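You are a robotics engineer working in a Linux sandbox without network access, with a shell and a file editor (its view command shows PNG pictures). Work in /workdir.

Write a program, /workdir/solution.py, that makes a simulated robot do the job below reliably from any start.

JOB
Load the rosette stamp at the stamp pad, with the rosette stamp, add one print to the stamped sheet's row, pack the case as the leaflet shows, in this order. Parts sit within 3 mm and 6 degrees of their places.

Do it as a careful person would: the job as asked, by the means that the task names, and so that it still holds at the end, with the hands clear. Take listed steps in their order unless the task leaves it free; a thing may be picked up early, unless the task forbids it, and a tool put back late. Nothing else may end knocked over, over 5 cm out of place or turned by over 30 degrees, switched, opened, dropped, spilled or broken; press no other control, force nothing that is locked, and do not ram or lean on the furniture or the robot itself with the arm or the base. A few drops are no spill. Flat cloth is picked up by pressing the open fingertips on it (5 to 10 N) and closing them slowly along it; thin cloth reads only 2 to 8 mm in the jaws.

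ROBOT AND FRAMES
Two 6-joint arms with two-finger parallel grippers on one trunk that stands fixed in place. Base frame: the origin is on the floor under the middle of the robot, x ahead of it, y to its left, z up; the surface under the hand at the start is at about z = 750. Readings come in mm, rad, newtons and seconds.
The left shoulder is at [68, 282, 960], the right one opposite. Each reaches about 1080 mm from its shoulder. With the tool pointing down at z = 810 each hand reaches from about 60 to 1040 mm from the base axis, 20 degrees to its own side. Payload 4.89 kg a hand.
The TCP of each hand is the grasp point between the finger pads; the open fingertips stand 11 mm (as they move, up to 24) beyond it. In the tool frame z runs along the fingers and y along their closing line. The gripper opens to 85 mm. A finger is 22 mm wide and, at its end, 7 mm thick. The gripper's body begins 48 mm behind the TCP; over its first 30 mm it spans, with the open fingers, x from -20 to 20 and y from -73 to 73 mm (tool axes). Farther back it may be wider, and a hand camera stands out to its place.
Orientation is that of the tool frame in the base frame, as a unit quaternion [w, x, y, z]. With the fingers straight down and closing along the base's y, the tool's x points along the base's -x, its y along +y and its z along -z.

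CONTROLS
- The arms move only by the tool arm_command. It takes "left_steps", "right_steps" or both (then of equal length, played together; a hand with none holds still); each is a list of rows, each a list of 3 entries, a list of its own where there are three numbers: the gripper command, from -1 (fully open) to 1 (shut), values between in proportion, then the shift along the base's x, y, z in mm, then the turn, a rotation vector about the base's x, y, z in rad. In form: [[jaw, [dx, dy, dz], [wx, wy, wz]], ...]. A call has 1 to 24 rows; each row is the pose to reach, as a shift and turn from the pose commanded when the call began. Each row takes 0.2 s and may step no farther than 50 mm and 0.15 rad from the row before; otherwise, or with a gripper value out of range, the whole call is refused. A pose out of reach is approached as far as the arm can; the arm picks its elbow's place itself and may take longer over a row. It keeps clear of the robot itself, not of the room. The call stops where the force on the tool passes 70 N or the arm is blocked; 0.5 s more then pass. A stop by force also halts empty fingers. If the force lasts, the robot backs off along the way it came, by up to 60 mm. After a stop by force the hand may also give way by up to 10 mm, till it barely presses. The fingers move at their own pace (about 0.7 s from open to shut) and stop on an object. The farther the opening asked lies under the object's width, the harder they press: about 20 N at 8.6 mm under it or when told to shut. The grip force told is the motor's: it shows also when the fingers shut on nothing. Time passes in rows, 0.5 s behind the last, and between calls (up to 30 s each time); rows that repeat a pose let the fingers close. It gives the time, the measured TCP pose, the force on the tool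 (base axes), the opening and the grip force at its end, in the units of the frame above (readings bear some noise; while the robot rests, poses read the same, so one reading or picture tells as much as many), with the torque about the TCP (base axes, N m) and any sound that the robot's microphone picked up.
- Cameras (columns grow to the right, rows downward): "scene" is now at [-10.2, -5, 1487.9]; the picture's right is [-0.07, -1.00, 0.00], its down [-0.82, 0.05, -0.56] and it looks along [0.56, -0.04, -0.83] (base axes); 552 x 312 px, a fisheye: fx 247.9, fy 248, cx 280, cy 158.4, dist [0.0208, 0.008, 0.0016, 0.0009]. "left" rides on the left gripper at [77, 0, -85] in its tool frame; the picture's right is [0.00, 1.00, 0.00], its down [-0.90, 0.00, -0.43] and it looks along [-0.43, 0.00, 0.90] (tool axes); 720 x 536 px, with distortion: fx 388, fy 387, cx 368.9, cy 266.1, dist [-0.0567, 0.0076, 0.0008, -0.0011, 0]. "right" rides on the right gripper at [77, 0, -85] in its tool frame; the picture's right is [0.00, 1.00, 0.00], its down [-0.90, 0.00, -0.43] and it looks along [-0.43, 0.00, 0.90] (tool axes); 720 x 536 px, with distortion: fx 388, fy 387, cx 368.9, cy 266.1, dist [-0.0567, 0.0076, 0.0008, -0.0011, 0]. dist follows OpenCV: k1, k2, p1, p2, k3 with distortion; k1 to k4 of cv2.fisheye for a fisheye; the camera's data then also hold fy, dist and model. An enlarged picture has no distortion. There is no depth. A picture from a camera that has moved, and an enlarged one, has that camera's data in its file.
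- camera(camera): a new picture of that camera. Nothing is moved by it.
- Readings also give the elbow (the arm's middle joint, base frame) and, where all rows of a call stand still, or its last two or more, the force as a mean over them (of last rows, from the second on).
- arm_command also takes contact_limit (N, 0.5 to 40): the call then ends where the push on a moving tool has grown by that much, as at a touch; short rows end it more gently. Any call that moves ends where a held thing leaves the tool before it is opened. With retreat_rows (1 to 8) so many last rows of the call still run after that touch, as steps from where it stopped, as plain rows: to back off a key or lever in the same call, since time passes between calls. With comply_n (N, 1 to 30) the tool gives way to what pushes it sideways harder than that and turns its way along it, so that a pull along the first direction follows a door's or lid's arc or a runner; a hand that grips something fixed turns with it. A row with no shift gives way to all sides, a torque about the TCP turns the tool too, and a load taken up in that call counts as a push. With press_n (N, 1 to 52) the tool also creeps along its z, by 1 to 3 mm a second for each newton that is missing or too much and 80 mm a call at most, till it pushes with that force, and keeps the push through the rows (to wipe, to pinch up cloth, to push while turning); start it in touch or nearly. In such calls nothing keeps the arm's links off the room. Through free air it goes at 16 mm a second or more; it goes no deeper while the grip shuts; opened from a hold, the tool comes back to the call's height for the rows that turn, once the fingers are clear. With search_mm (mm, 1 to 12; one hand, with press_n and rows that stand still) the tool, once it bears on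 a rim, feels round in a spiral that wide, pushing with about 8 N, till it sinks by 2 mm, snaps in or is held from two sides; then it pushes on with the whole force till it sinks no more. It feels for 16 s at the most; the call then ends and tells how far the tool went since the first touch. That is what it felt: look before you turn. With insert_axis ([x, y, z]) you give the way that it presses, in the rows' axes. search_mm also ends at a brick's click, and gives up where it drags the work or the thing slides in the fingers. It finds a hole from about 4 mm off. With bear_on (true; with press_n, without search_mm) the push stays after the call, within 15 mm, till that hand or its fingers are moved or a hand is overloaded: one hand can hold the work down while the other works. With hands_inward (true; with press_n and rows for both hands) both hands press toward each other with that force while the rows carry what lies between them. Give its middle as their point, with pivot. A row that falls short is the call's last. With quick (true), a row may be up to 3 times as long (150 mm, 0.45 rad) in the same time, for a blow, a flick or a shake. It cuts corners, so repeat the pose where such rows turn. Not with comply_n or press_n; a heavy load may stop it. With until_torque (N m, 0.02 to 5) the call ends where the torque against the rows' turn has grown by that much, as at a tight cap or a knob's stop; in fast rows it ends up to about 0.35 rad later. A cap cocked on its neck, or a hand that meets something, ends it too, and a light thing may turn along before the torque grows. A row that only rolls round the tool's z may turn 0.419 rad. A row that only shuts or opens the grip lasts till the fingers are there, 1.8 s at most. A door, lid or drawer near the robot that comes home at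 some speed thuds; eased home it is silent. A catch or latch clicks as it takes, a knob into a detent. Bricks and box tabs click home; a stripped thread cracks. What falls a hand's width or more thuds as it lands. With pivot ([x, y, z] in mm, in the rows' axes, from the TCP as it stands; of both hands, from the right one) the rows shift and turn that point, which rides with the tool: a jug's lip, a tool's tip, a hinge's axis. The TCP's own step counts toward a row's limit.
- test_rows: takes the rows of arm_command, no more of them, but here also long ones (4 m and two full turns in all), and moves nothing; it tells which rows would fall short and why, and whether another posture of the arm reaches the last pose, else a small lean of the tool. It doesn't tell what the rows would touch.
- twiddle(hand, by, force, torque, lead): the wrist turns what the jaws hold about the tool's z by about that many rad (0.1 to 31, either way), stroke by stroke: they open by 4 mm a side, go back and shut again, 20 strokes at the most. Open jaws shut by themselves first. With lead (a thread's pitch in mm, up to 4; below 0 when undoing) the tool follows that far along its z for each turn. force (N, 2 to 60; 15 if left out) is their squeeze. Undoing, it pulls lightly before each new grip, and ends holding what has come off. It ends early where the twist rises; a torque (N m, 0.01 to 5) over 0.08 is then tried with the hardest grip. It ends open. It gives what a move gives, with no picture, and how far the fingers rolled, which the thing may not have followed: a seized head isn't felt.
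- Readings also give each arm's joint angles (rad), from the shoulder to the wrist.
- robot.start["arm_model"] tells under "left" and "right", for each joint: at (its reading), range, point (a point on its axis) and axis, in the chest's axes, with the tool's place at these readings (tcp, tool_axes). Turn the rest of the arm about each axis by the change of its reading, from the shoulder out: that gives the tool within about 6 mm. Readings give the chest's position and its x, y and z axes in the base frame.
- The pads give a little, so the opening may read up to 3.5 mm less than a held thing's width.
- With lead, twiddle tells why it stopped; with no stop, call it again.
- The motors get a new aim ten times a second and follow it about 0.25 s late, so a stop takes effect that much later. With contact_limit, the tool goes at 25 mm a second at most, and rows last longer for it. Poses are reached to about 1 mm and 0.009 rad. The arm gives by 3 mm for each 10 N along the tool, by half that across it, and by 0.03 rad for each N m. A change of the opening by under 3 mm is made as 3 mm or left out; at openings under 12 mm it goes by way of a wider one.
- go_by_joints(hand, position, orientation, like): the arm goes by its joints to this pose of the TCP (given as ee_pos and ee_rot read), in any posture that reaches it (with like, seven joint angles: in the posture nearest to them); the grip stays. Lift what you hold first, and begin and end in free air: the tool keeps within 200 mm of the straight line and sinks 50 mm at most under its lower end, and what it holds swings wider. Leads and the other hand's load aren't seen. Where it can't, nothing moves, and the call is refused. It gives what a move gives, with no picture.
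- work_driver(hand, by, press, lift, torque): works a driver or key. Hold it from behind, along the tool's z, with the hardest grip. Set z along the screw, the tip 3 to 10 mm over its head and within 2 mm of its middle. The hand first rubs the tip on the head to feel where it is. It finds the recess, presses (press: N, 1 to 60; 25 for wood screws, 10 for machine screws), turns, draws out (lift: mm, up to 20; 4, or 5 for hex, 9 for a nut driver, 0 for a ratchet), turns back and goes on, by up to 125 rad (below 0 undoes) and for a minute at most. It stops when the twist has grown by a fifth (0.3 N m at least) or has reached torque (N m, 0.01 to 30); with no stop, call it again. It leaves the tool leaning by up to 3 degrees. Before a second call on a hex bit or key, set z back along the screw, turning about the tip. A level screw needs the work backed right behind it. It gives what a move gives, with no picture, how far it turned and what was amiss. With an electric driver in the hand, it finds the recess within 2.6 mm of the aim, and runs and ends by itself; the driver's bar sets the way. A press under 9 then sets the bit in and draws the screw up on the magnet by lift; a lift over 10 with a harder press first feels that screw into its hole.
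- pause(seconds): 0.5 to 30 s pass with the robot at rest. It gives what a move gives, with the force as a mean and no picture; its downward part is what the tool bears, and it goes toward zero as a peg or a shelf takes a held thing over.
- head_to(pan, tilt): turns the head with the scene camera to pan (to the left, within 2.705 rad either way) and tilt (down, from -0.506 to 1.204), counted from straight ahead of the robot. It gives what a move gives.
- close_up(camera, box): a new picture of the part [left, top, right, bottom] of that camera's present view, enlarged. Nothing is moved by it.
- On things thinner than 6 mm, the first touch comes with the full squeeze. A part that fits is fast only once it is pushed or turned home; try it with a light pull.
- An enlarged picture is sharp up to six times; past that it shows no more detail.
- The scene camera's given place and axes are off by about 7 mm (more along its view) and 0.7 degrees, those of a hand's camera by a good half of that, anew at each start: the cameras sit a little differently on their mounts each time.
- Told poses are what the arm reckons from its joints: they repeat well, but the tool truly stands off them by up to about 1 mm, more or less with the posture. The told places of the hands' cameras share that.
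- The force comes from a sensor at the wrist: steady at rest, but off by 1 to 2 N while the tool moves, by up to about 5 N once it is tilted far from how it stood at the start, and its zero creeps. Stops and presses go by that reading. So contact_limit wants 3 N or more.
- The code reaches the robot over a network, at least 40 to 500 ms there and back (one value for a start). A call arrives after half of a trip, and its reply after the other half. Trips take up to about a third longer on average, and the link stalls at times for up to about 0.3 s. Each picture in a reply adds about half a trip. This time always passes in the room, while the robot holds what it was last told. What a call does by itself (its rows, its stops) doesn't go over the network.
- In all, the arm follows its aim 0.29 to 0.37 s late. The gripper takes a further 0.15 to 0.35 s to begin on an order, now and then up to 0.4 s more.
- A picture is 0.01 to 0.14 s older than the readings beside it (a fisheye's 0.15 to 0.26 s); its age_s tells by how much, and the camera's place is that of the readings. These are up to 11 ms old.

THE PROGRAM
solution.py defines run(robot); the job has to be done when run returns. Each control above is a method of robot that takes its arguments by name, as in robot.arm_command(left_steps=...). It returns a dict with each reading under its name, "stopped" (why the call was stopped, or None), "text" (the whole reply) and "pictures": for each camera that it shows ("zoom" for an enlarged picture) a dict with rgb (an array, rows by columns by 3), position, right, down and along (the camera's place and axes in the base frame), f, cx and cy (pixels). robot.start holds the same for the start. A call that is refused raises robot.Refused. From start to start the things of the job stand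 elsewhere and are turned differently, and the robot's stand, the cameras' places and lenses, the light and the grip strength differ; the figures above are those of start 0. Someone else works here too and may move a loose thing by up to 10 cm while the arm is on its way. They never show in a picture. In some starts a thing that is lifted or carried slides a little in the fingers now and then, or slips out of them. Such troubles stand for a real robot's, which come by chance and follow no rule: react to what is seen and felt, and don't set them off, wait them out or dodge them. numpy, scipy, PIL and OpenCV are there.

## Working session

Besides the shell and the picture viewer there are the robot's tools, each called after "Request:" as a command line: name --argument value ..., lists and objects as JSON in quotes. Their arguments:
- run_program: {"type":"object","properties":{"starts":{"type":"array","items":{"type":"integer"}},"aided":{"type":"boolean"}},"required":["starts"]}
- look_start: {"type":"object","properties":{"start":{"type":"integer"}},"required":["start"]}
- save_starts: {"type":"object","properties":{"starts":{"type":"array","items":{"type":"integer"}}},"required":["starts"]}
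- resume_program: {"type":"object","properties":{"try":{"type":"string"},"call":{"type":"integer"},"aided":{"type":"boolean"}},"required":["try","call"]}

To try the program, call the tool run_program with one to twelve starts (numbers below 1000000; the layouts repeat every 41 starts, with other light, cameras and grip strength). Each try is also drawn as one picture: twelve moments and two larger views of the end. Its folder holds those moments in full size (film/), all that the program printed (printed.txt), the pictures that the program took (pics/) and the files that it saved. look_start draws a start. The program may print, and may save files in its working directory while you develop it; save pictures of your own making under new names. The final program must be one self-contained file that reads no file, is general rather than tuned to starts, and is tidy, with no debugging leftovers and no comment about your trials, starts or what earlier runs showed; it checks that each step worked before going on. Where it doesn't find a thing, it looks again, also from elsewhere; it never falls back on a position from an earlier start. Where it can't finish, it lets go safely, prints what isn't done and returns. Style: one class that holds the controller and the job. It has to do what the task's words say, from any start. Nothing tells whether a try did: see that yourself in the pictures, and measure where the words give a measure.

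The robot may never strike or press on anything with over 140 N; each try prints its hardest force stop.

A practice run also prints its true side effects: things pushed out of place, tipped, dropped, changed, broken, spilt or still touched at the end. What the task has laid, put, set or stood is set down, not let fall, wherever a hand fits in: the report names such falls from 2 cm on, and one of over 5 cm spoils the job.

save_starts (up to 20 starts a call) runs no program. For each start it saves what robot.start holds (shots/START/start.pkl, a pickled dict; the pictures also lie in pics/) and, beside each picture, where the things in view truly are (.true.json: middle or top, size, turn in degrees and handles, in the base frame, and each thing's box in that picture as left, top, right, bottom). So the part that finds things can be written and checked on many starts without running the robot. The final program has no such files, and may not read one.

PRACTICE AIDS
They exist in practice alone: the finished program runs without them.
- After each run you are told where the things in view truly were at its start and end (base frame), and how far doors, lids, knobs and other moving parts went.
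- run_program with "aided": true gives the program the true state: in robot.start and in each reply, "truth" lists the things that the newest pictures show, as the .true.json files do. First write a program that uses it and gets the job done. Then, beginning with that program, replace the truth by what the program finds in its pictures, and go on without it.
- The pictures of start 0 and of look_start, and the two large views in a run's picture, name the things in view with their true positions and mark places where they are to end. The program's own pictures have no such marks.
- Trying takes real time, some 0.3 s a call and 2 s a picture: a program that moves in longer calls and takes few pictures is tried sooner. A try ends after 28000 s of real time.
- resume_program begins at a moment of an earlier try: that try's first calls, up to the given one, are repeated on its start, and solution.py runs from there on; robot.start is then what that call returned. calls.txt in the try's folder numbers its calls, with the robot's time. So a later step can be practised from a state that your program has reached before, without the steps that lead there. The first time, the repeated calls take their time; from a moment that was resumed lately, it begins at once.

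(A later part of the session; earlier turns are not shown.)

View /tmp/m.png

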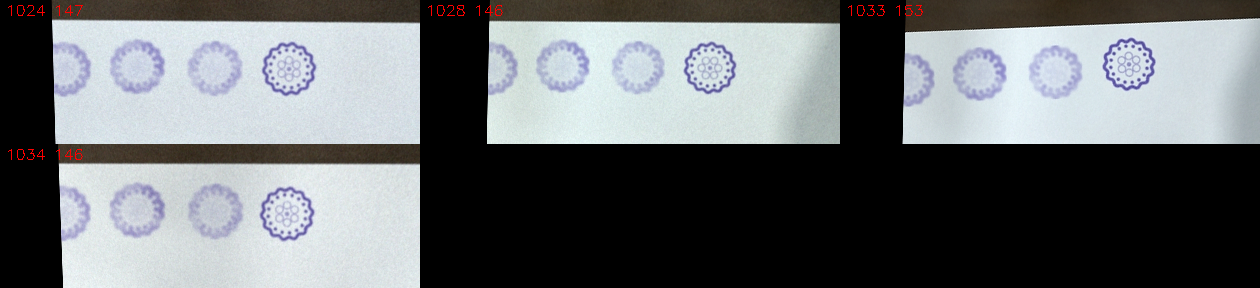

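Request:
run_program --starts '[1035,1036,1037,1038,1039,1040,1041,1042,1043,1044,1045,1046]'

```text
start 1035: the program ran to its end; ended at 689 s after 318 calls; force stops 0; side effects: none; picture: runs/039_start1035/film.png
truly, at the start (base frame, mm): rosette stamp middle [854.0, 97.0, 763.0], turned -129.0 degrees; stamp pad middle [834.0, 232.0, 757.0], turned -91.0 degrees; stamped sheet middle [722.0, -40.0, 750.0], its own corners [[574.0, 65.0, 750.0], [573.0, -145.0, 750.0], [870.0, -146.0, 750.0], [871.0, 64.0, 750.0]], 100% lying open; stamp case middle [517.0, -308.0, 756.0], turned -101.0 degrees; stamp pad lid middle [833.0, 232.0, 758.0], turned -91.0 degrees; star stamp middle [747.0, 91.0, 763.0], turned -51.0 degrees; sun stamp middle [824.0, -254.0, 767.0], turned -97.0 degrees; moon stamp middle [827.0, -296.0, 767.0], turned -68.0 degrees; flower stamp middle [784.0, -210.0, 767.0], turned -61.0 degrees; arrow stamp middle [781.0, -296.0, 767.0], turned -78.0 degrees; clear hood middle [666.0, -309.0, 778.0], turned -99.0 degrees; invoice middle [655.0, -525.0, 750.0], its own corners [[546.0, -457.0, 750.0], [554.0, -604.0, 750.0], [764.0, -593.0, 750.0], [756.0, -446.0, 750.0]], 100% lying open; drop stamp middle [784.0, -340.0, 767.0], turned -112.0 degrees; tick stamp middle [827.0, -341.0, 767.0], turned -91.0 degrees; leaf stamp middle [779.0, -258.0, 767.0], turned -64.0 degrees; phrase stamp middle [680.0, -685.0, 794.0], turned -95.0 degrees
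truly, at the end (base frame, mm): rosette stamp middle [537.0, -317.0, 769.0], turned -101.0 degrees; stamp pad middle [529.0, -242.0, 763.0], turned -101.0 degrees; stamped sheet middle [738.0, -25.0, 750.0], its own corners [[571.0, 48.0, 750.0], [614.0, -158.0, 750.0], [905.0, -98.0, 750.0], [862.0, 108.0, 750.0]], 100% lying open; stamp case middle [517.0, -308.0, 756.0], turned -101.0 degrees; stamp pad lid middle [528.0, -241.0, 764.0], turned -101.0 degrees; star stamp middle [530.0, -350.0, 769.0], turned -101.0 degrees; heart stamp middle [524.0, -383.0, 769.0], turned -100.0 degrees; sun stamp middle [517.0, -415.0, 769.0], turned -161.0 degrees; moon stamp middle [497.0, -311.0, 769.0], turned -101.0 degrees; flower stamp middle [490.0, -343.0, 769.0], turned -173.0 degrees; arrow stamp middle [484.0, -375.0, 769.0], turned -100.0 degrees; clear hood middle [517.0, -307.0, 784.0], turned -100.0 degrees; rocker blotter middle [580.0, -715.0, 778.0], turned -84.0 degrees; phrase stamp middle [680.0, -685.0, 794.0], turned -95.0 degrees
truly, parts that move: red ink pad lid turns from 0 (shut) to 125 (open) degrees: -0 at the start, -0 to -0 on the way, -0 at the end; phrase stamp wheel turns from 0 (shut) to 270 (open) degrees: 0 at the start, 0 to 0 on the way, 0 at the end; pre-inked stamp top slides from 0 (shut) to 8 (open) mm: -0 at the start, -0 to -0 on the way, -0 at the end; blue ink pad lid turns from 0 (shut) to 125 (open) degrees: -0 at the start, -0 to -0 on the way, -0 at the end
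Trying again: the sheet has been moved.
The print is made and the case is packed.

start 1036: the program ran to its end; ended at 655 s after 320 calls; force stops 0; side effects: none; picture: runs/039_start1036/film.png
truly, at the start (base frame, mm): rosette stamp middle [910.0, 147.0, 763.0], turned -136.0 degrees; stamp pad middle [908.0, 247.0, 757.0], turned -58.0 degrees; stamped sheet middle [822.0, 9.0, 750.0], its own corners [[674.0, 115.0, 750.0], [673.0, -95.0, 750.0], [970.0, -96.0, 750.0], [971.0, 114.0, 750.0]], 100% lying open; stamp case middle [616.0, -248.0, 756.0], turned -81.0 degrees; stamp pad lid middle [906.0, 246.0, 758.0], turned -58.0 degrees; star stamp middle [751.0, 146.0, 763.0], turned -153.0 degrees; heart stamp middle [927.0, -158.0, 767.0], turned -61.0 degrees; sun stamp middle [924.0, -205.0, 767.0], turned -97.0 degrees; moon stamp middle [927.0, -246.0, 767.0], turned -68.0 degrees; flower stamp middle [884.0, -160.0, 767.0], turned -61.0 degrees; arrow stamp middle [881.0, -247.0, 767.0], turned -78.0 degrees; clear hood middle [769.0, -234.0, 778.0], turned -86.0 degrees; invoice middle [755.0, -475.0, 750.0], its own corners [[646.0, -407.0, 750.0], [654.0, -555.0, 750.0], [864.0, -544.0, 750.0], [856.0, -396.0, 750.0]], 100% lying open; drop stamp middle [884.0, -290.0, 767.0], turned -112.0 degrees; leaf stamp middle [879.0, -208.0, 767.0], turned -64.0 degrees; picture stamp tray middle [905.0, -225.0, 756.0], turned -90.0 degrees
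truly, at the end (base frame, mm): rosette stamp middle [637.0, -251.0, 769.0], turned 98.0 degrees; stamp pad middle [606.0, -181.0, 763.0], turned -82.0 degrees; stamped sheet middle [822.0, 9.0, 750.0], its own corners [[674.0, 115.0, 750.0], [673.0, -95.0, 750.0], [970.0, -96.0, 750.0], [971.0, 114.0, 750.0]], 100% lying open; stamp case middle [616.0, -248.0, 756.0], turned -81.0 degrees; stamp pad lid middle [605.0, -182.0, 764.0], turned -81.0 degrees; star stamp middle [642.0, -284.0, 769.0], turned 133.0 degrees; heart stamp middle [647.0, -316.0, 769.0], turned -82.0 degrees; sun stamp middle [652.0, -349.0, 769.0], turned -141.0 degrees; moon stamp middle [598.0, -258.0, 769.0], turned -82.0 degrees; flower stamp middle [603.0, -290.0, 769.0], turned -153.0 degrees; arrow stamp middle [608.0, -322.0, 769.0], turned -82.0 degrees; clear hood middle [617.0, -249.0, 784.0], turned -81.0 degrees
truly, parts that move: red ink pad lid turns from 0 (shut) to 125 (open) degrees: -0 at the start, -0 to -0 on the way, -0 at the end; phrase stamp wheel turns from 0 (shut) to 270 (open) degrees: 0 at the start, 0 to 0 on the way, 0 at the end; blue ink pad lid turns from 0 (shut) to 125 (open) degrees: -0 at the start, -0 to -0 on the way, -0 at the end
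The print is made and the case is packed.

start 1037: the program ran to its end; ended at 702 s after 322 calls; force stops 0; side effects: none; picture: runs/039_start1037/film.png
truly, at the start (base frame, mm): rosette stamp middle [830.0, 216.0, 763.0], turned -116.0 degrees; stamp pad middle [755.0, 344.0, 757.0], turned -83.0 degrees; stamped sheet middle [722.0, 59.0, 750.0], its own corners [[574.0, 165.0, 750.0], [573.0, -45.0, 750.0], [870.0, -46.0, 750.0], [871.0, 164.0, 750.0]], 100% lying open; stamp case middle [526.0, -214.0, 756.0], turned -91.0 degrees; stamp pad lid middle [754.0, 344.0, 758.0], turned -83.0 degrees; star stamp middle [604.0, 216.0, 763.0], turned -41.0 degrees; heart stamp middle [829.0, -94.0, 767.0], turned -68.0 degrees; sun stamp middle [821.0, -140.0, 767.0], turned -104.0 degrees; moon stamp middle [820.0, -182.0, 767.0], turned -74.0 degrees; flower stamp middle [786.0, -91.0, 767.0], turned -67.0 degrees; arrow stamp middle [774.0, -177.0, 767.0], turned -84.0 degrees; clear hood middle [641.0, -197.0, 778.0], turned -89.0 degrees; invoice middle [655.0, -425.0, 750.0], its own corners [[546.0, -357.0, 750.0], [554.0, -505.0, 750.0], [764.0, -494.0, 750.0], [756.0, -346.0, 750.0]], 100% lying open; drop stamp middle [772.0, -221.0, 767.0], turned -118.0 degrees; tick stamp middle [815.0, -227.0, 767.0], turned -98.0 degrees; leaf stamp middle [776.0, -138.0, 767.0], turned -70.0 degrees
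truly, at the end (base frame, mm): rosette stamp middle [545.0, -221.0, 769.0], turned -91.0 degrees; stamp pad middle [527.0, -147.0, 763.0], turned -90.0 degrees; stamped sheet middle [722.0, 59.0, 750.0], its own corners [[574.0, 165.0, 750.0], [573.0, -45.0, 750.0], [870.0, -46.0, 750.0], [871.0, 164.0, 750.0]], 100% lying open; stamp case middle [526.0, -214.0, 756.0], turned -91.0 degrees; stamp pad lid middle [525.0, -147.0, 764.0], turned -91.0 degrees; star stamp middle [545.0, -253.0, 769.0], turned -90.0 degrees; heart stamp middle [544.0, -287.0, 769.0], turned -91.0 degrees; sun stamp middle [544.0, -319.0, 769.0], turned 179.0 degrees; moon stamp middle [506.0, -220.0, 769.0], turned -91.0 degrees; flower stamp middle [504.0, -253.0, 769.0], turned -164.0 degrees; arrow stamp middle [504.0, -285.0, 769.0], turned -92.0 degrees; clear hood middle [526.0, -214.0, 784.0], turned -91.0 degrees; rocker blotter middle [580.0, -615.0, 778.0], turned -84.0 degrees; seal press lever middle [620.0, -863.0, 832.0], turned to -0.0 degrees (shut 0.0, open 31.0); seal press die middle [620.0, -807.0, 770.0], slid to -0.0 (shut 0.0, open 4.0); phrase stamp middle [680.0, -585.0, 794.0], turned -95.0 degrees
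truly, parts that move: red ink pad lid turns from 0 (shut) to 125 (open) degrees: -0 at the start, -0 to -0 on the way, -0 at the end; phrase stamp wheel turns from 0 (shut) to 270 (open) degrees: 0 at the start, 0 to 0 on the way, 0 at the end; blue ink pad lid turns from 0 (shut) to 125 (open) degrees: -0 at the start, -0 to -0 on the way, -0 at the end; seal press lever turns from 0 (shut) to 31 (open) degrees: -0 at the start, -0 to -0 on the way, -0 at the end; seal press die slides from 0 (shut) to 4 (open) mm: -0 at the start, -0 to -0 on the way, -0 at the end
Trying again: the fingers did not close on the rosette.
The print is made and the case is packed.

start 1038: the program ran to its end; ended at 721 s after 330 calls; force stops 0; side effects: none; picture: runs/039_start1038/film.png
truly, at the start (base frame, mm): rosette stamp middle [857.0, 194.0, 763.0], turned -102.0 degrees; stamp pad middle [796.0, 317.0, 757.0], turned -55.0 degrees; stamped sheet middle [722.0, 59.0, 750.0], its own corners [[574.0, 165.0, 750.0], [573.0, -45.0, 750.0], [870.0, -46.0, 750.0], [871.0, 164.0, 750.0]], 100% lying open; stamp case middle [501.0, -215.0, 756.0], turned -92.0 degrees; stamp pad lid middle [795.0, 316.0, 758.0], turned -55.0 degrees; star stamp middle [710.0, 195.0, 763.0], turned -61.0 degrees; heart stamp middle [813.0, -139.0, 767.0], turned -58.0 degrees; sun stamp middle [813.0, -186.0, 767.0], turned -94.0 degrees; moon stamp middle [818.0, -227.0, 767.0], turned -64.0 degrees; flower stamp middle [770.0, -144.0, 767.0], turned -58.0 degrees; arrow stamp middle [773.0, -230.0, 767.0], turned -74.0 degrees; clear hood middle [645.0, -205.0, 778.0], turned -80.0 degrees; drop stamp middle [778.0, -273.0, 767.0], turned -109.0 degrees;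 leaf stamp middle [768.0, -192.0, 767.0], turned -61.0 degrees; invoice middle [655.0, -425.0, 750.0], its own corners [[546.0, -357.0, 750.0], [554.0, -505.0, 750.0], [764.0, -494.0, 750.0], [756.0, -346.0, 750.0]], 100% lying open; picture stamp tray middle [795.0, -208.0, 756.0], turned -87.0 degrees
truly, at the end (base frame, mm): rosette stamp middle [520.0, -222.0, 769.0], turned -92.0 degrees; stamp pad middle [503.0, -148.0, 763.0], turned -93.0 degrees; stamped sheet middle [722.0, 59.0, 750.0], its own corners [[574.0, 165.0, 750.0], [573.0, -45.0, 750.0], [870.0, -46.0, 750.0], [871.0, 164.0, 750.0]], 100% lying open; stamp case middle [501.0, -215.0, 756.0], turned -92.0 degrees; stamp pad lid middle [502.0, -147.0, 764.0], turned -92.0 degrees; star stamp middle [519.0, -255.0, 769.0], turned -93.0 degrees; heart stamp middle [519.0, -287.0, 769.0], turned -92.0 degrees; sun stamp middle [517.0, -321.0, 769.0], turned -153.0 degrees; moon stamp middle [481.0, -220.0, 769.0], turned -92.0 degrees; flower stamp middle [480.0, -253.0, 769.0], turned -165.0 degrees; arrow stamp middle [478.0, -287.0, 769.0], turned -93.0 degrees; clear hood middle [501.0, -215.0, 784.0], turned -92.0 degrees; rocker blotter middle [580.0, -615.0, 778.0], turned -84.0 degrees; seal press lever middle [620.0, -863.0, 832.0], turned to -0.0 degrees (shut 0.0, open 31.0); seal press die middle [620.0, -807.0, 770.0], slid to -0.0 (shut 0.0, open 4.0); phrase stamp middle [680.0, -585.0, 794.0], turned -95.0 degrees
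truly, parts that move: red ink pad lid turns from 0 (shut) to 125 (open) degrees: -0 at the start, -0 to -0 on the way, -0 at the end; phrase stamp wheel turns from 0 (shut) to 270 (open) degrees: 0 at the start, 0 to 0 on the way, 0 at the end; blue ink pad lid turns from 0 (shut) to 125 (open) degrees: -0 at the start, -0 to -0 on the way, -0 at the end; pre-inked stamp top slides from 0 (shut) to 8 (open) mm: -0 at the start, -0 to -0 on the way, -0 at the end; seal press lever turns from 0 (shut) to 31 (open) degrees: -0 at the start, -0 to -0 on the way, -0 at the end; seal press die slides from 0 (shut) to 4 (open) mm: -0 at the start, -0 to -0 on the way, -0 at the end
The print is made and the case is packed.

start 1039: the program ran to its end; ended at 746 s after 320 calls; force stops 0; side effects: none; picture: runs/039_start1039/film.png
truly, at the start (base frame, mm): rosette stamp middle [861.0, 200.0, 763.0], turned -113.0 degrees; stamp pad middle [808.0, 352.0, 757.0], turned -52.0 degrees; stamped sheet middle [722.0, 59.0, 750.0], its own corners [[574.0, 165.0, 750.0], [573.0, -45.0, 750.0], [870.0, -46.0, 750.0], [871.0, 164.0, 750.0]], 100% lying open; stamp case middle [500.0, -210.0, 756.0], turned -85.0 degrees; stamp pad lid middle [807.0, 351.0, 758.0], turned -52.0 degrees; star stamp middle [798.0, 235.0, 763.0], turned 3.0 degrees; heart stamp middle [827.0, -108.0, 767.0], turned -61.0 degrees; sun stamp middle [824.0, -154.0, 767.0], turned -97.0 degrees; moon stamp middle [827.0, -196.0, 767.0], turned -68.0 degrees; flower stamp middle [784.0, -110.0, 767.0], turned -61.0 degrees; arrow stamp middle [781.0, -196.0, 767.0], turned -78.0 degrees; clear hood middle [660.0, -187.0, 778.0], turned -107.0 degrees; leaf stamp middle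 [779.0, -158.0, 767.0], turned -64.0 degrees; drop stamp middle [784.0, -240.0, 767.0], turned -112.0 degrees; invoice middle [655.0, -425.0, 750.0], its own corners [[546.0, -357.0, 750.0], [554.0, -505.0, 750.0], [764.0, -494.0, 750.0], [756.0, -346.0, 750.0]], 100% lying open; picture stamp tray middle [805.0, -175.0, 756.0], turned -90.0 degrees
truly, at the end (base frame, mm): rosette stamp middle [520.0, -214.0, 769.0], turned 95.0 degrees; stamp pad middle [494.0, -143.0, 763.0], turned -85.0 degrees; stamped sheet middle [722.0, 59.0, 750.0], its own corners [[574.0, 165.0, 750.0], [573.0, -45.0, 750.0], [870.0, -46.0, 750.0], [871.0, 164.0, 750.0]], 100% lying open; stamp case middle [500.0, -210.0, 756.0], turned -85.0 degrees; stamp pad lid middle [493.0, -142.0, 764.0], turned -85.0 degrees; star stamp middle [523.0, -247.0, 769.0], turned -84.0 degrees; heart stamp middle [526.0, -279.0, 769.0], turned -84.0 degrees; sun stamp middle [529.0, -312.0, 769.0], turned -176.0 degrees; moon stamp middle [481.0, -217.0, 769.0], turned -86.0 degrees; flower stamp middle [484.0, -250.0, 769.0], turned -157.0 degrees; arrow stamp middle [487.0, -283.0, 769.0], turned -85.0 degrees; clear hood middle [500.0, -209.0, 784.0], turned -85.0 degrees; rocker blotter middle [580.0, -615.0, 778.0], turned -84.0 degrees; seal press lever middle [620.0, -863.0, 832.0], turned to -0.0 degrees (shut 0.0, open 31.0); seal press die middle [620.0, -807.0, 770.0], slid to -0.0 (shut 0.0, open 4.0); phrase stamp middle [680.0, -585.0, 794.0], turned -95.0 degrees
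truly, parts that move: seal press lever turns from 0 (shut) to 31 (open) degrees: -0 at the start, -0 to -0 on the way, -0 at the end; red ink pad lid turns from 0 (shut) to 125 (open) degrees: -0 at the start, -0 to -0 on the way, -0 at the end; phrase stamp wheel turns from 0 (shut) to 270 (open) degrees: 0 at the start, 0 to 0 on the way, 0 at the end; blue ink pad lid turns from 0 (shut) to 125 (open) degrees: -0 at the start, -0 to -0 on the way, -0 at the end; pre-inked stamp top slides from 0 (shut) to 8 (open) mm: -0 at the start, -0 to -0 on the way, -0 at the end; seal press die slides from 0 (shut) to 4 (open) mm: -0 at the start, -0 to -0 on the way, -0 at the end
Trying again: the pad is not where it was seen.
The print is made and the case is packed.

start 1040: the program ran to its end; ended at 783 s after 341 calls; force stops 0; side effects: none; picture: runs/039_start1040/film.png
truly, at the start (base frame, mm): rosette stamp middle [860.0, 106.0, 763.0], turned -120.0 degrees; stamp pad middle [818.0, 197.0, 757.0], turned -40.0 degrees; stamped sheet middle [772.0, -90.0, 750.0], its own corners [[624.0, 15.0, 750.0], [623.0, -195.0, 750.0], [920.0, -196.0, 750.0], [921.0, 14.0, 750.0]], 100% lying open; stamp case middle [559.0, -371.0, 756.0], turned -93.0 degrees; stamp pad lid middle [818.0, 196.0, 758.0], turned -40.0 degrees; star stamp middle [705.0, 76.0, 763.0], turned -122.0 degrees; heart stamp middle [871.0, -247.0, 767.0], turned -57.0 degrees; sun stamp middle [871.0, -294.0, 767.0], turned -93.0 degrees; moon stamp middle [877.0, -335.0, 767.0], turned -64.0 degrees; flower stamp middle [828.0, -252.0, 767.0], turned -57.0 degrees; arrow stamp middle [832.0, -339.0, 767.0], turned -74.0 degrees; clear hood middle [695.0,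 -346.0, 778.0], turned -99.0 degrees; leaf stamp middle [827.0, -300.0, 767.0], turned -60.0 degrees; drop stamp middle [837.0, -382.0, 767.0], turned -108.0 degrees; invoice middle [705.0, -575.0, 750.0], its own corners [[596.0, -507.0, 750.0], [604.0, -654.0, 750.0], [814.0, -643.0, 750.0], [806.0, -496.0, 750.0]], 100% lying open; picture stamp tray middle [854.0, -316.0, 756.0], turned -86.0 degrees
truly, at the end (base frame, mm): rosette stamp middle [579.0, -378.0, 769.0], turned -93.0 degrees; stamp pad middle [562.0, -303.0, 763.0], turned -93.0 degrees; stamped sheet middle [772.0, -90.0, 750.0], its own corners [[624.0, 15.0, 750.0], [623.0, -195.0, 750.0], [920.0, -196.0, 750.0], [921.0, 14.0, 750.0]], 100% lying open; stamp case middle [559.0, -371.0, 756.0], turned -93.0 degrees; stamp pad lid middle [561.0, -303.0, 764.0], turned -93.0 degrees; star stamp middle [578.0, -411.0, 769.0], turned 124.0 degrees; heart stamp middle [575.0, -444.0, 769.0], turned -93.0 degrees; sun stamp middle [573.0, -477.0, 769.0], turned -154.0 degrees; moon stamp middle [539.0, -375.0, 769.0], turned -92.0 degrees; flower stamp middle [537.0, -408.0, 769.0], turned -93.0 degrees; arrow stamp middle [535.0, -441.0, 769.0], turned -94.0 degrees; clear hood middle [559.0, -370.0, 784.0], turned -93.0 degrees; rocker blotter middle [630.0, -765.0, 778.0], turned -84.0 degrees
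truly, parts that move: red ink pad lid turns from 0 (shut) to 125 (open) degrees: -0 at the start, -0 to -0 on the way, -0 at the end; phrase stamp wheel turns from 0 (shut) to 270 (open) degrees: 0 at the start, 0 to 0 on the way, 0 at the end; pre-inked stamp top slides from 0 (shut) to 8 (open) mm: -0 at the start, -0 to -0 on the way, -0 at the end
Trying again: the stamp does not stand in the row.
The print is made and the case is packed.

start 1041: the program ran to its end; ended at 642 s after 312 calls; force stops 0; side effects: none; picture: runs/039_start1041/film.png
truly, at the start (base frame, mm): rosette stamp middle [869.0, 103.0, 763.0], turned -138.0 degrees; stamp pad middle [851.0, 222.0, 757.0], turned -80.0 degrees; stamped sheet middle [772.0, -41.0, 750.0], its own corners [[624.0, 65.0, 750.0], [623.0, -145.0, 750.0], [920.0, -146.0, 750.0], [921.0, 64.0, 750.0]], 100% lying open; stamp case middle [586.0, -282.0, 756.0], turned -88.0 degrees; stamp pad lid middle [850.0, 222.0, 758.0], turned -80.0 degrees; star stamp middle [789.0, 102.0, 763.0], turned -132.0 degrees; heart stamp middle [878.0, -218.0, 767.0], turned -62.0 degrees; sun stamp middle [874.0, -264.0, 767.0], turned -98.0 degrees; moon stamp middle [878.0, -306.0, 767.0], turned -68.0 degrees; flower stamp middle [835.0, -219.0, 767.0], turned -61.0 degrees; arrow stamp middle [832.0, -306.0, 767.0], turned -78.0 degrees; clear hood middle [724.0, -298.0, 778.0], turned -88.0 degrees; leaf stamp middle [830.0, -267.0, 767.0], turned -65.0 degrees; drop stamp middle [834.0, -349.0, 767.0], turned -112.0 degrees; picture stamp tray middle [856.0, -285.0, 756.0], turned -90.0 degrees; tick stamp middle [878.0, -351.0, 767.0], turned -92.0 degrees
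truly, at the end (base frame, mm): rosette stamp middle [607.0, -287.0, 769.0], turned -88.0 degrees; stamp pad middle [584.0, -215.0, 763.0], turned -88.0 degrees; stamped sheet middle [772.0, -41.0, 750.0], its own corners [[624.0, 65.0, 750.0], [623.0, -145.0, 750.0], [920.0, -146.0, 750.0], [921.0, 64.0, 750.0]], 100% lying open; stamp case middle [587.0, -282.0, 756.0], turned -88.0 degrees; stamp pad lid middle [582.0, -214.0, 764.0], turned -88.0 degrees; star stamp middle [608.0, -320.0, 769.0], turned -160.0 degrees; heart stamp middle [609.0, -353.0, 769.0], turned -89.0 degrees; sun stamp middle [611.0, -386.0, 769.0], turned -148.0 degrees; moon stamp middle [568.0, -289.0, 769.0], turned -88.0 degrees; flower stamp middle [568.0, -322.0, 769.0], turned -159.0 degrees; arrow stamp middle [569.0, -355.0, 769.0], turned -88.0 degrees; clear hood middle [587.0, -282.0, 784.0], turned -88.0 degrees; rocker blotter middle [630.0, -715.0, 778.0], turned -84.0 degrees
truly, parts that move: red ink pad lid turns from 0 (shut) to 125 (open) degrees: -0 at the start, -0 to -0 on the way, -0 at the end
The print is made and the case is packed.

start 1042: the program ran to its end; ended at 642 s after 347 calls; force stops 0; side effects: none; picture: runs/039_start1042/film.png
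truly, at the start (base frame, mm): rosette stamp middle [909.0, 263.0, 763.0], turned -116.0 degrees; stamp pad middle [883.0, 400.0, 757.0], turned -60.0 degrees; stamped sheet middle [822.0, 109.0, 750.0], its own corners [[674.0, 215.0, 750.0], [673.0, 5.0, 750.0], [970.0, 4.0, 750.0], [971.0, 214.0, 750.0]], 100% lying open; stamp case middle [602.0, -152.0, 756.0], turned -79.0 degrees; stamp pad lid middle [882.0, 400.0, 758.0], turned -60.0 degrees; star stamp middle [786.0, 247.0, 763.0], turned -164.0 degrees; heart stamp middle [923.0, -72.0, 767.0], turned -59.0 degrees; sun stamp middle [922.0, -118.0, 767.0], turned -95.0 degrees; moon stamp middle [927.0, -160.0, 767.0], turned -65.0 degrees; flower stamp middle [880.0, -75.0, 767.0], turned -59.0 degrees; arrow stamp middle [881.0, -162.0, 767.0], turned -75.0 degrees; clear hood middle [781.0, -130.0, 778.0], turned -92.0 degrees; invoice middle [755.0, -375.0, 750.0], its own corners [[646.0, -307.0, 750.0], [654.0, -455.0, 750.0], [864.0, -444.0, 750.0], [856.0, -296.0, 750.0]], 100% lying open; drop stamp middle [885.0, -205.0, 767.0], turned -110.0 degrees; leaf stamp middle [877.0, -123.0, 767.0], turned -62.0 degrees; picture stamp tray middle [904.0, -140.0, 756.0], turned -88.0 degrees
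truly, at the end (base frame, mm): rosette stamp middle [623.0, -154.0, 769.0], turned -79.0 degrees; stamp pad middle [590.0, -86.0, 763.0], turned -79.0 degrees; stamped sheet middle [822.0, 110.0, 750.0], its own corners [[674.0, 215.0, 750.0], [674.0, 5.0, 750.0], [971.0, 5.0, 750.0], [971.0, 215.0, 750.0]], 100% lying open; stamp case middle [603.0, -152.0, 756.0], turned -79.0 degrees; stamp pad lid middle [588.0, -86.0, 764.0], turned -79.0 degrees; star stamp middle [629.0, -186.0, 769.0], turned 137.0 degrees; heart stamp middle [636.0, -219.0, 769.0], turned -79.0 degrees; sun stamp middle [642.0, -251.0, 769.0], turned -79.0 degrees; moon stamp middle [584.0, -162.0, 769.0], turned -80.0 degrees; flower stamp middle [590.0, -195.0, 769.0], turned -151.0 degrees; arrow stamp middle [596.0, -227.0, 769.0], turned -79.0 degrees; clear hood middle [602.0, -152.0, 784.0], turned -79.0 degrees
truly, parts that move: red ink pad lid turns from 0 (shut) to 125 (open) degrees: -0 at the start, -0 to -0 on the way, -0 at the end
The print is made and the case is packed.

start 1043: the program ran to its end; ended at 753 s after 360 calls; force stops 0; side effects: none; picture: runs/039_start1043/film.png
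truly, at the start (base frame, mm): rosette stamp middle [911.0, 178.0, 763.0], turned -109.0 degrees; stamp pad middle [795.0, 246.0, 757.0], turned -88.0 degrees; stamped sheet middle [772.0, 9.0, 750.0], its own corners [[624.0, 115.0, 750.0], [623.0, -95.0, 750.0], [920.0, -96.0, 750.0], [921.0, 114.0, 750.0]], 100% lying open; stamp case middle [593.0, -261.0, 756.0], turned -91.0 degrees; stamp pad lid middle [794.0, 246.0, 758.0], turned -88.0 degrees; star stamp middle [723.0, 224.0, 763.0], turned -58.0 degrees; heart stamp middle [871.0, -186.0, 767.0], turned -68.0 degrees; sun stamp middle [863.0, -232.0, 767.0], turned -104.0 degrees; moon stamp middle [861.0, -273.0, 767.0], turned -75.0 degrees; flower stamp middle [829.0, -183.0, 767.0], turned -68.0 degrees; arrow stamp middle [815.0, -268.0, 767.0], turned -85.0 degrees; clear hood middle [710.0, -255.0, 778.0], turned -87.0 degrees; invoice middle [705.0, -475.0, 750.0], its own corners [[596.0, -407.0, 750.0], [604.0, -555.0, 750.0], [814.0, -544.0, 750.0], [806.0, -396.0, 750.0]], 100% lying open; drop stamp middle [813.0, -312.0, 767.0], turned -119.0 degrees; leaf stamp middle [818.0, -230.0, 767.0], turned -71.0 degrees; tick stamp middle [856.0, -319.0, 767.0], turned -98.0 degrees
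truly, at the end (base frame, mm): rosette stamp middle [613.0, -267.0, 769.0], turned -91.0 degrees; stamp pad middle [593.0, -193.0, 763.0], turned -91.0 degrees; stamped sheet middle [759.0, 0.0, 750.0], its own corners [[623.0, 121.0, 750.0], [600.0, -88.0, 750.0], [895.0, -120.0, 750.0], [918.0, 89.0, 750.0]], 100% lying open; stamp case middle [593.0, -261.0, 756.0], turned -91.0 degrees; stamp pad lid middle [592.0, -192.0, 764.0], turned -91.0 degrees; star stamp middle [612.0, -301.0, 769.0], turned -89.0 degrees; heart stamp middle [613.0, -333.0, 769.0], turned -90.0 degrees; sun stamp middle [612.0, -365.0, 769.0], turned 180.0 degrees; moon stamp middle [574.0, -266.0, 769.0], turned -89.0 degrees; flower stamp middle [573.0, -299.0, 769.0], turned -163.0 degrees; arrow stamp middle [573.0, -332.0, 769.0], turned -91.0 degrees; clear hood middle [594.0, -260.0, 784.0], turned -91.0 degrees; rocker blotter middle [630.0, -665.0, 778.0], turned -84.0 degrees
truly, parts that move: red ink pad lid turns from 0 (shut) to 125 (open) degrees: -0 at the start, -0 to -0 on the way, -0 at the end
Trying again: the pad slipped out of the fingers.
Trying again: the sheet has been moved.
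Trying again: the star slipped out of the fingers.
The print is made and the case is packed.

start 1044: the program ran to its end; ended at 634 s after 310 calls; force stops 0; side effects: none; picture: runs/039_start1044/film.png
truly, at the start (base frame, mm): rosette stamp middle [790.0, 52.0, 763.0], turned 12.0 degrees; stamp pad middle [827.0, 166.0, 757.0], turned -89.0 degrees; stamped sheet middle [672.0, -91.0, 750.0], its own corners [[524.0, 15.0, 750.0], [523.0, -195.0, 750.0], [820.0, -196.0, 750.0], [821.0, 14.0, 750.0]], 100% lying open; stamp case middle [448.0, -338.0, 756.0], turned -105.0 degrees; stamp pad lid middle [826.0, 166.0, 758.0], turned -89.0 degrees; star stamp middle [564.0, 89.0, 763.0], turned 36.0 degrees; heart stamp middle [771.0, -240.0, 767.0], turned -68.0 degrees; sun stamp middle [763.0, -286.0, 767.0], turned -104.0 degrees; moon stamp middle [762.0, -328.0, 767.0], turned -74.0 degrees; flower stamp middle [729.0, -238.0, 767.0], turned -67.0 degrees; arrow stamp middle [716.0, -323.0, 767.0], turned -84.0 degrees; clear hood middle [613.0, -355.0, 778.0], turned -92.0 degrees; drop stamp middle [714.0, -367.0, 767.0], turned -118.0 degrees; leaf stamp middle [719.0, -285.0, 767.0], turned -71.0 degrees; picture stamp tray middle [742.0, -305.0, 756.0], turned -96.0 degrees; tick stamp middle [758.0, -373.0, 767.0], turned -98.0 degrees
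truly, at the end (base frame, mm): rosette stamp middle [466.0, -348.0, 769.0], turned -105.0 degrees; stamp pad middle [467.0, -273.0, 763.0], turned -105.0 degrees; stamped sheet middle [672.0, -91.0, 750.0], its own corners [[524.0, 15.0, 750.0], [523.0, -195.0, 750.0], [820.0, -196.0, 750.0], [821.0, 14.0, 750.0]], 100% lying open; stamp case middle [449.0, -338.0, 756.0], turned -105.0 degrees; stamp pad lid middle [466.0, -272.0, 764.0], turned -105.0 degrees; star stamp middle [458.0, -381.0, 769.0], turned -32.0 degrees; heart stamp middle [449.0, -413.0, 769.0], turned -104.0 degrees; sun stamp middle [441.0, -444.0, 769.0], turned -165.0 degrees; moon stamp middle [428.0, -338.0, 769.0], turned -105.0 degrees; flower stamp middle [419.0, -370.0, 769.0], turned -178.0 degrees; arrow stamp middle [411.0, -401.0, 769.0], turned -105.0 degrees; clear hood middle [449.0, -339.0, 784.0], turned -105.0 degrees; rocker blotter middle [530.0, -765.0, 778.0], turned -84.0 degrees; phrase stamp middle [630.0, -735.0, 794.0], turned -95.0 degrees; invoice middle [605.0, -575.0, 750.0], its own corners [[496.0, -507.0, 750.0], [504.0, -654.0, 750.0], [714.0, -644.0, 750.0], [706.0, -496.0, 750.0]], 100% lying open; phrase stamp wheel middle [630.0, -739.0, 762.0], turned to 0.0 degrees (shut 0.0, open 270.0)
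truly, parts that move: phrase stamp wheel turns from 0 (shut) to 270 (open) degrees: 0 at the start, 0 to 0 on the way, 0 at the end; red ink pad lid turns from 0 (shut) to 125 (open) degrees: -0 at the start, -0 to -0 on the way, -0 at the end; pre-inked stamp top slides from 0 (shut) to 8 (open) mm: -0 at the start, -0 to -0 on the way, -0 at the end; blue ink pad lid turns from 0 (shut) to 125 (open) degrees: -0 at the start, -0 to -0 on the way, -0 at the end
The print is made and the case is packed.

start 1045: the program ran to its end; ended at 716 s after 331 calls; force stops 0; side effects: none; picture: runs/039_start1045/film.png
truly, at the start (base frame, mm): rosette stamp middle [876.0, 44.0, 763.0], turned -129.0 degrees; stamp pad middle [830.0, 190.0, 757.0], turned -65.0 degrees; stamped sheet middle [772.0, -91.0, 750.0], its own corners [[624.0, 15.0, 750.0], [623.0, -195.0, 750.0], [920.0, -196.0, 750.0], [921.0, 14.0, 750.0]], 100% lying open; stamp case middle [615.0, -337.0, 756.0], turned -92.0 degrees; stamp pad lid middle [829.0, 190.0, 758.0], turned -65.0 degrees; star stamp middle [788.0, 97.0, 763.0], turned -26.0 degrees; heart stamp middle [868.0, -278.0, 767.0], turned -60.0 degrees; sun stamp middle [866.0, -325.0, 767.0], turned -96.0 degrees; moon stamp middle [870.0, -366.0, 767.0], turned -67.0 degrees; flower stamp middle [825.0, -281.0, 767.0], turned -60.0 degrees; arrow stamp middle [824.0, -368.0, 767.0], turned -77.0 degrees; clear hood middle [732.0, -332.0, 778.0], turned -91.0 degrees; invoice middle [705.0, -575.0, 750.0], its own corners [[596.0, -507.0, 750.0], [604.0, -655.0, 750.0], [814.0, -644.0, 750.0], [806.0, -496.0, 750.0]], 100% lying open; drop stamp middle [827.0, -411.0, 767.0], turned -111.0 degrees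; leaf stamp middle [821.0, -329.0, 767.0], turned -63.0 degrees; picture stamp tray middle [847.0, -346.0, 756.0], turned -89.0 degrees
truly, at the end (base frame, mm): rosette stamp middle [635.0, -343.0, 769.0], turned -93.0 degrees; stamp pad middle [617.0, -270.0, 763.0], turned -92.0 degrees; stamped sheet middle [772.0, -91.0, 750.0], its own corners [[624.0, 15.0, 750.0], [623.0, -195.0, 750.0], [920.0, -196.0, 750.0], [921.0, 14.0, 750.0]], 100% lying open; stamp case middle [615.0, -337.0, 756.0], turned -92.0 degrees; stamp pad lid middle [616.0, -269.0, 764.0], turned -93.0 degrees; star stamp middle [633.0, -376.0, 769.0], turned -21.0 degrees; heart stamp middle [632.0, -410.0, 769.0], turned -92.0 degrees; sun stamp middle [631.0, -442.0, 769.0], turned -153.0 degrees; moon stamp middle [594.0, -342.0, 769.0], turned -91.0 degrees; flower stamp middle [593.0, -374.0, 769.0], turned -92.0 degrees; arrow stamp middle [592.0, -408.0, 769.0], turned -94.0 degrees; clear hood middle [614.0, -337.0, 784.0], turned -92.0 degrees; rocker blotter middle [630.0, -765.0, 778.0], turned -84.0 degrees
truly, parts that move: red ink pad lid turns from 0 (shut) to 125 (open) degrees: -0 at the start, -0 to -0 on the way, -0 at the end
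Trying again: the fingers did not close on the star.
The print is made and the case is packed.

start 1046: the program ran to its end; ended at 621 s after 318 calls; force stops 0; side effects: none; picture: runs/039_start1046/film.png
truly, at the start (base frame, mm): rosette stamp middle [850.0, 273.0, 763.0], turned -140.0 degrees; stamp pad middle [961.0, 317.0, 757.0], turned -41.0 degrees; stamped sheet middle [822.0, 59.0, 750.0], its own corners [[674.0, 165.0, 750.0], [673.0, -45.0, 750.0], [970.0, -46.0, 750.0], [971.0, 164.0, 750.0]], 100% lying open; stamp case middle [599.0, -191.0, 756.0], turned -105.0 degrees; stamp pad lid middle [960.0, 316.0, 758.0], turned -41.0 degrees; star stamp middle [689.0, 237.0, 763.0], turned 156.0 degrees; heart stamp middle [916.0, -123.0, 767.0], turned -60.0 degrees; sun stamp middle [915.0, -170.0, 767.0], turned -96.0 degrees; moon stamp middle [919.0, -211.0, 767.0], turned -66.0 degrees; flower stamp middle [874.0, -126.0, 767.0], turned -59.0 degrees; arrow stamp middle [873.0, -213.0, 767.0], turned -76.0 degrees; clear hood middle [771.0, -201.0, 778.0], turned -86.0 degrees; invoice middle [755.0, -425.0, 750.0], its own corners [[646.0, -357.0, 750.0], [654.0, -505.0, 750.0], [864.0, -494.0, 750.0], [856.0, -346.0, 750.0]], 100% lying open; drop stamp middle [877.0, -256.0, 767.0], turned -110.0 degrees; leaf stamp middle [870.0, -174.0, 767.0], turned -63.0 degrees; picture stamp tray middle [896.0, -191.0, 756.0], turned -88.0 degrees
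truly, at the end (base frame, mm): rosette stamp middle [617.0, -202.0, 769.0], turned -105.0 degrees; stamp pad middle [617.0, -126.0, 763.0], turned -105.0 degrees; stamped sheet middle [822.0, 59.0, 750.0], its own corners [[674.0, 165.0, 750.0], [673.0, -45.0, 750.0], [970.0, -46.0, 750.0], [971.0, 164.0, 750.0]], 100% lying open; stamp case middle [599.0, -191.0, 756.0], turned -105.0 degrees; stamp pad lid middle [615.0, -125.0, 764.0], turned -105.0 degrees; star stamp middle [608.0, -234.0, 769.0], turned 111.0 degrees; heart stamp middle [600.0, -265.0, 769.0], turned -104.0 degrees; sun stamp middle [590.0, -297.0, 769.0], turned -45.0 degrees; moon stamp middle [579.0, -191.0, 769.0], turned -104.0 degrees; flower stamp middle [570.0, -223.0, 769.0], turned -33.0 degrees; arrow stamp middle [561.0, -254.0, 769.0], turned -106.0 degrees; clear hood middle [599.0, -191.0, 784.0], turned -105.0 degrees
truly, parts that move: red ink pad lid turns from 0 (shut) to 125 (open) degrees: -0 at the start, -0 to -0 on the way, -0 at the end; phrase stamp wheel turns from 0 (shut) to 270 (open) degrees: 0 at the start, 0 to 0 on the way, 0 at the end; blue ink pad lid turns from 0 (shut) to 125 (open) degrees: -0 at the start, -0 to -0 on the way, -0 at the end; pre-inked stamp top slides from 0 (shut) to 8 (open) mm: -0 at the start, -0 to -0 on the way, -0 at the end
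The print is made and the case is packed.
```

```bash
cd /workdir && python3 tools/fprints.py '039*' ; ls runs | tail -15; cmp solution.py <(cat solution.py) && wc -l solution.py; diff -r src /tmp/src_039 && echo same
```

```text
039_start1035 ['040', '165']
039_start1036 ['040', '157']
039_start1037 ['040', '156']
039_start1038 ['041', '157']
039_start1039 ['042', '169']
039_start1040 ['041', '191']
039_start1041 ['039', '157']
039_start1042 ['039', '157']
039_start1043 ['040', '183']
039_start1044 ['040', '156']
039_start1045 ['040', '157']
039_start1046 ['039', '156']
038_start1032
038_start1033
038_start1034
039_start1035
039_start1036
039_start1037
039_start1038
039_start1039
039_start1040
039_start1041
039_start1042
039_start1043
039_start1044
039_start1045
039_start1046
1481 solution.py
same
```

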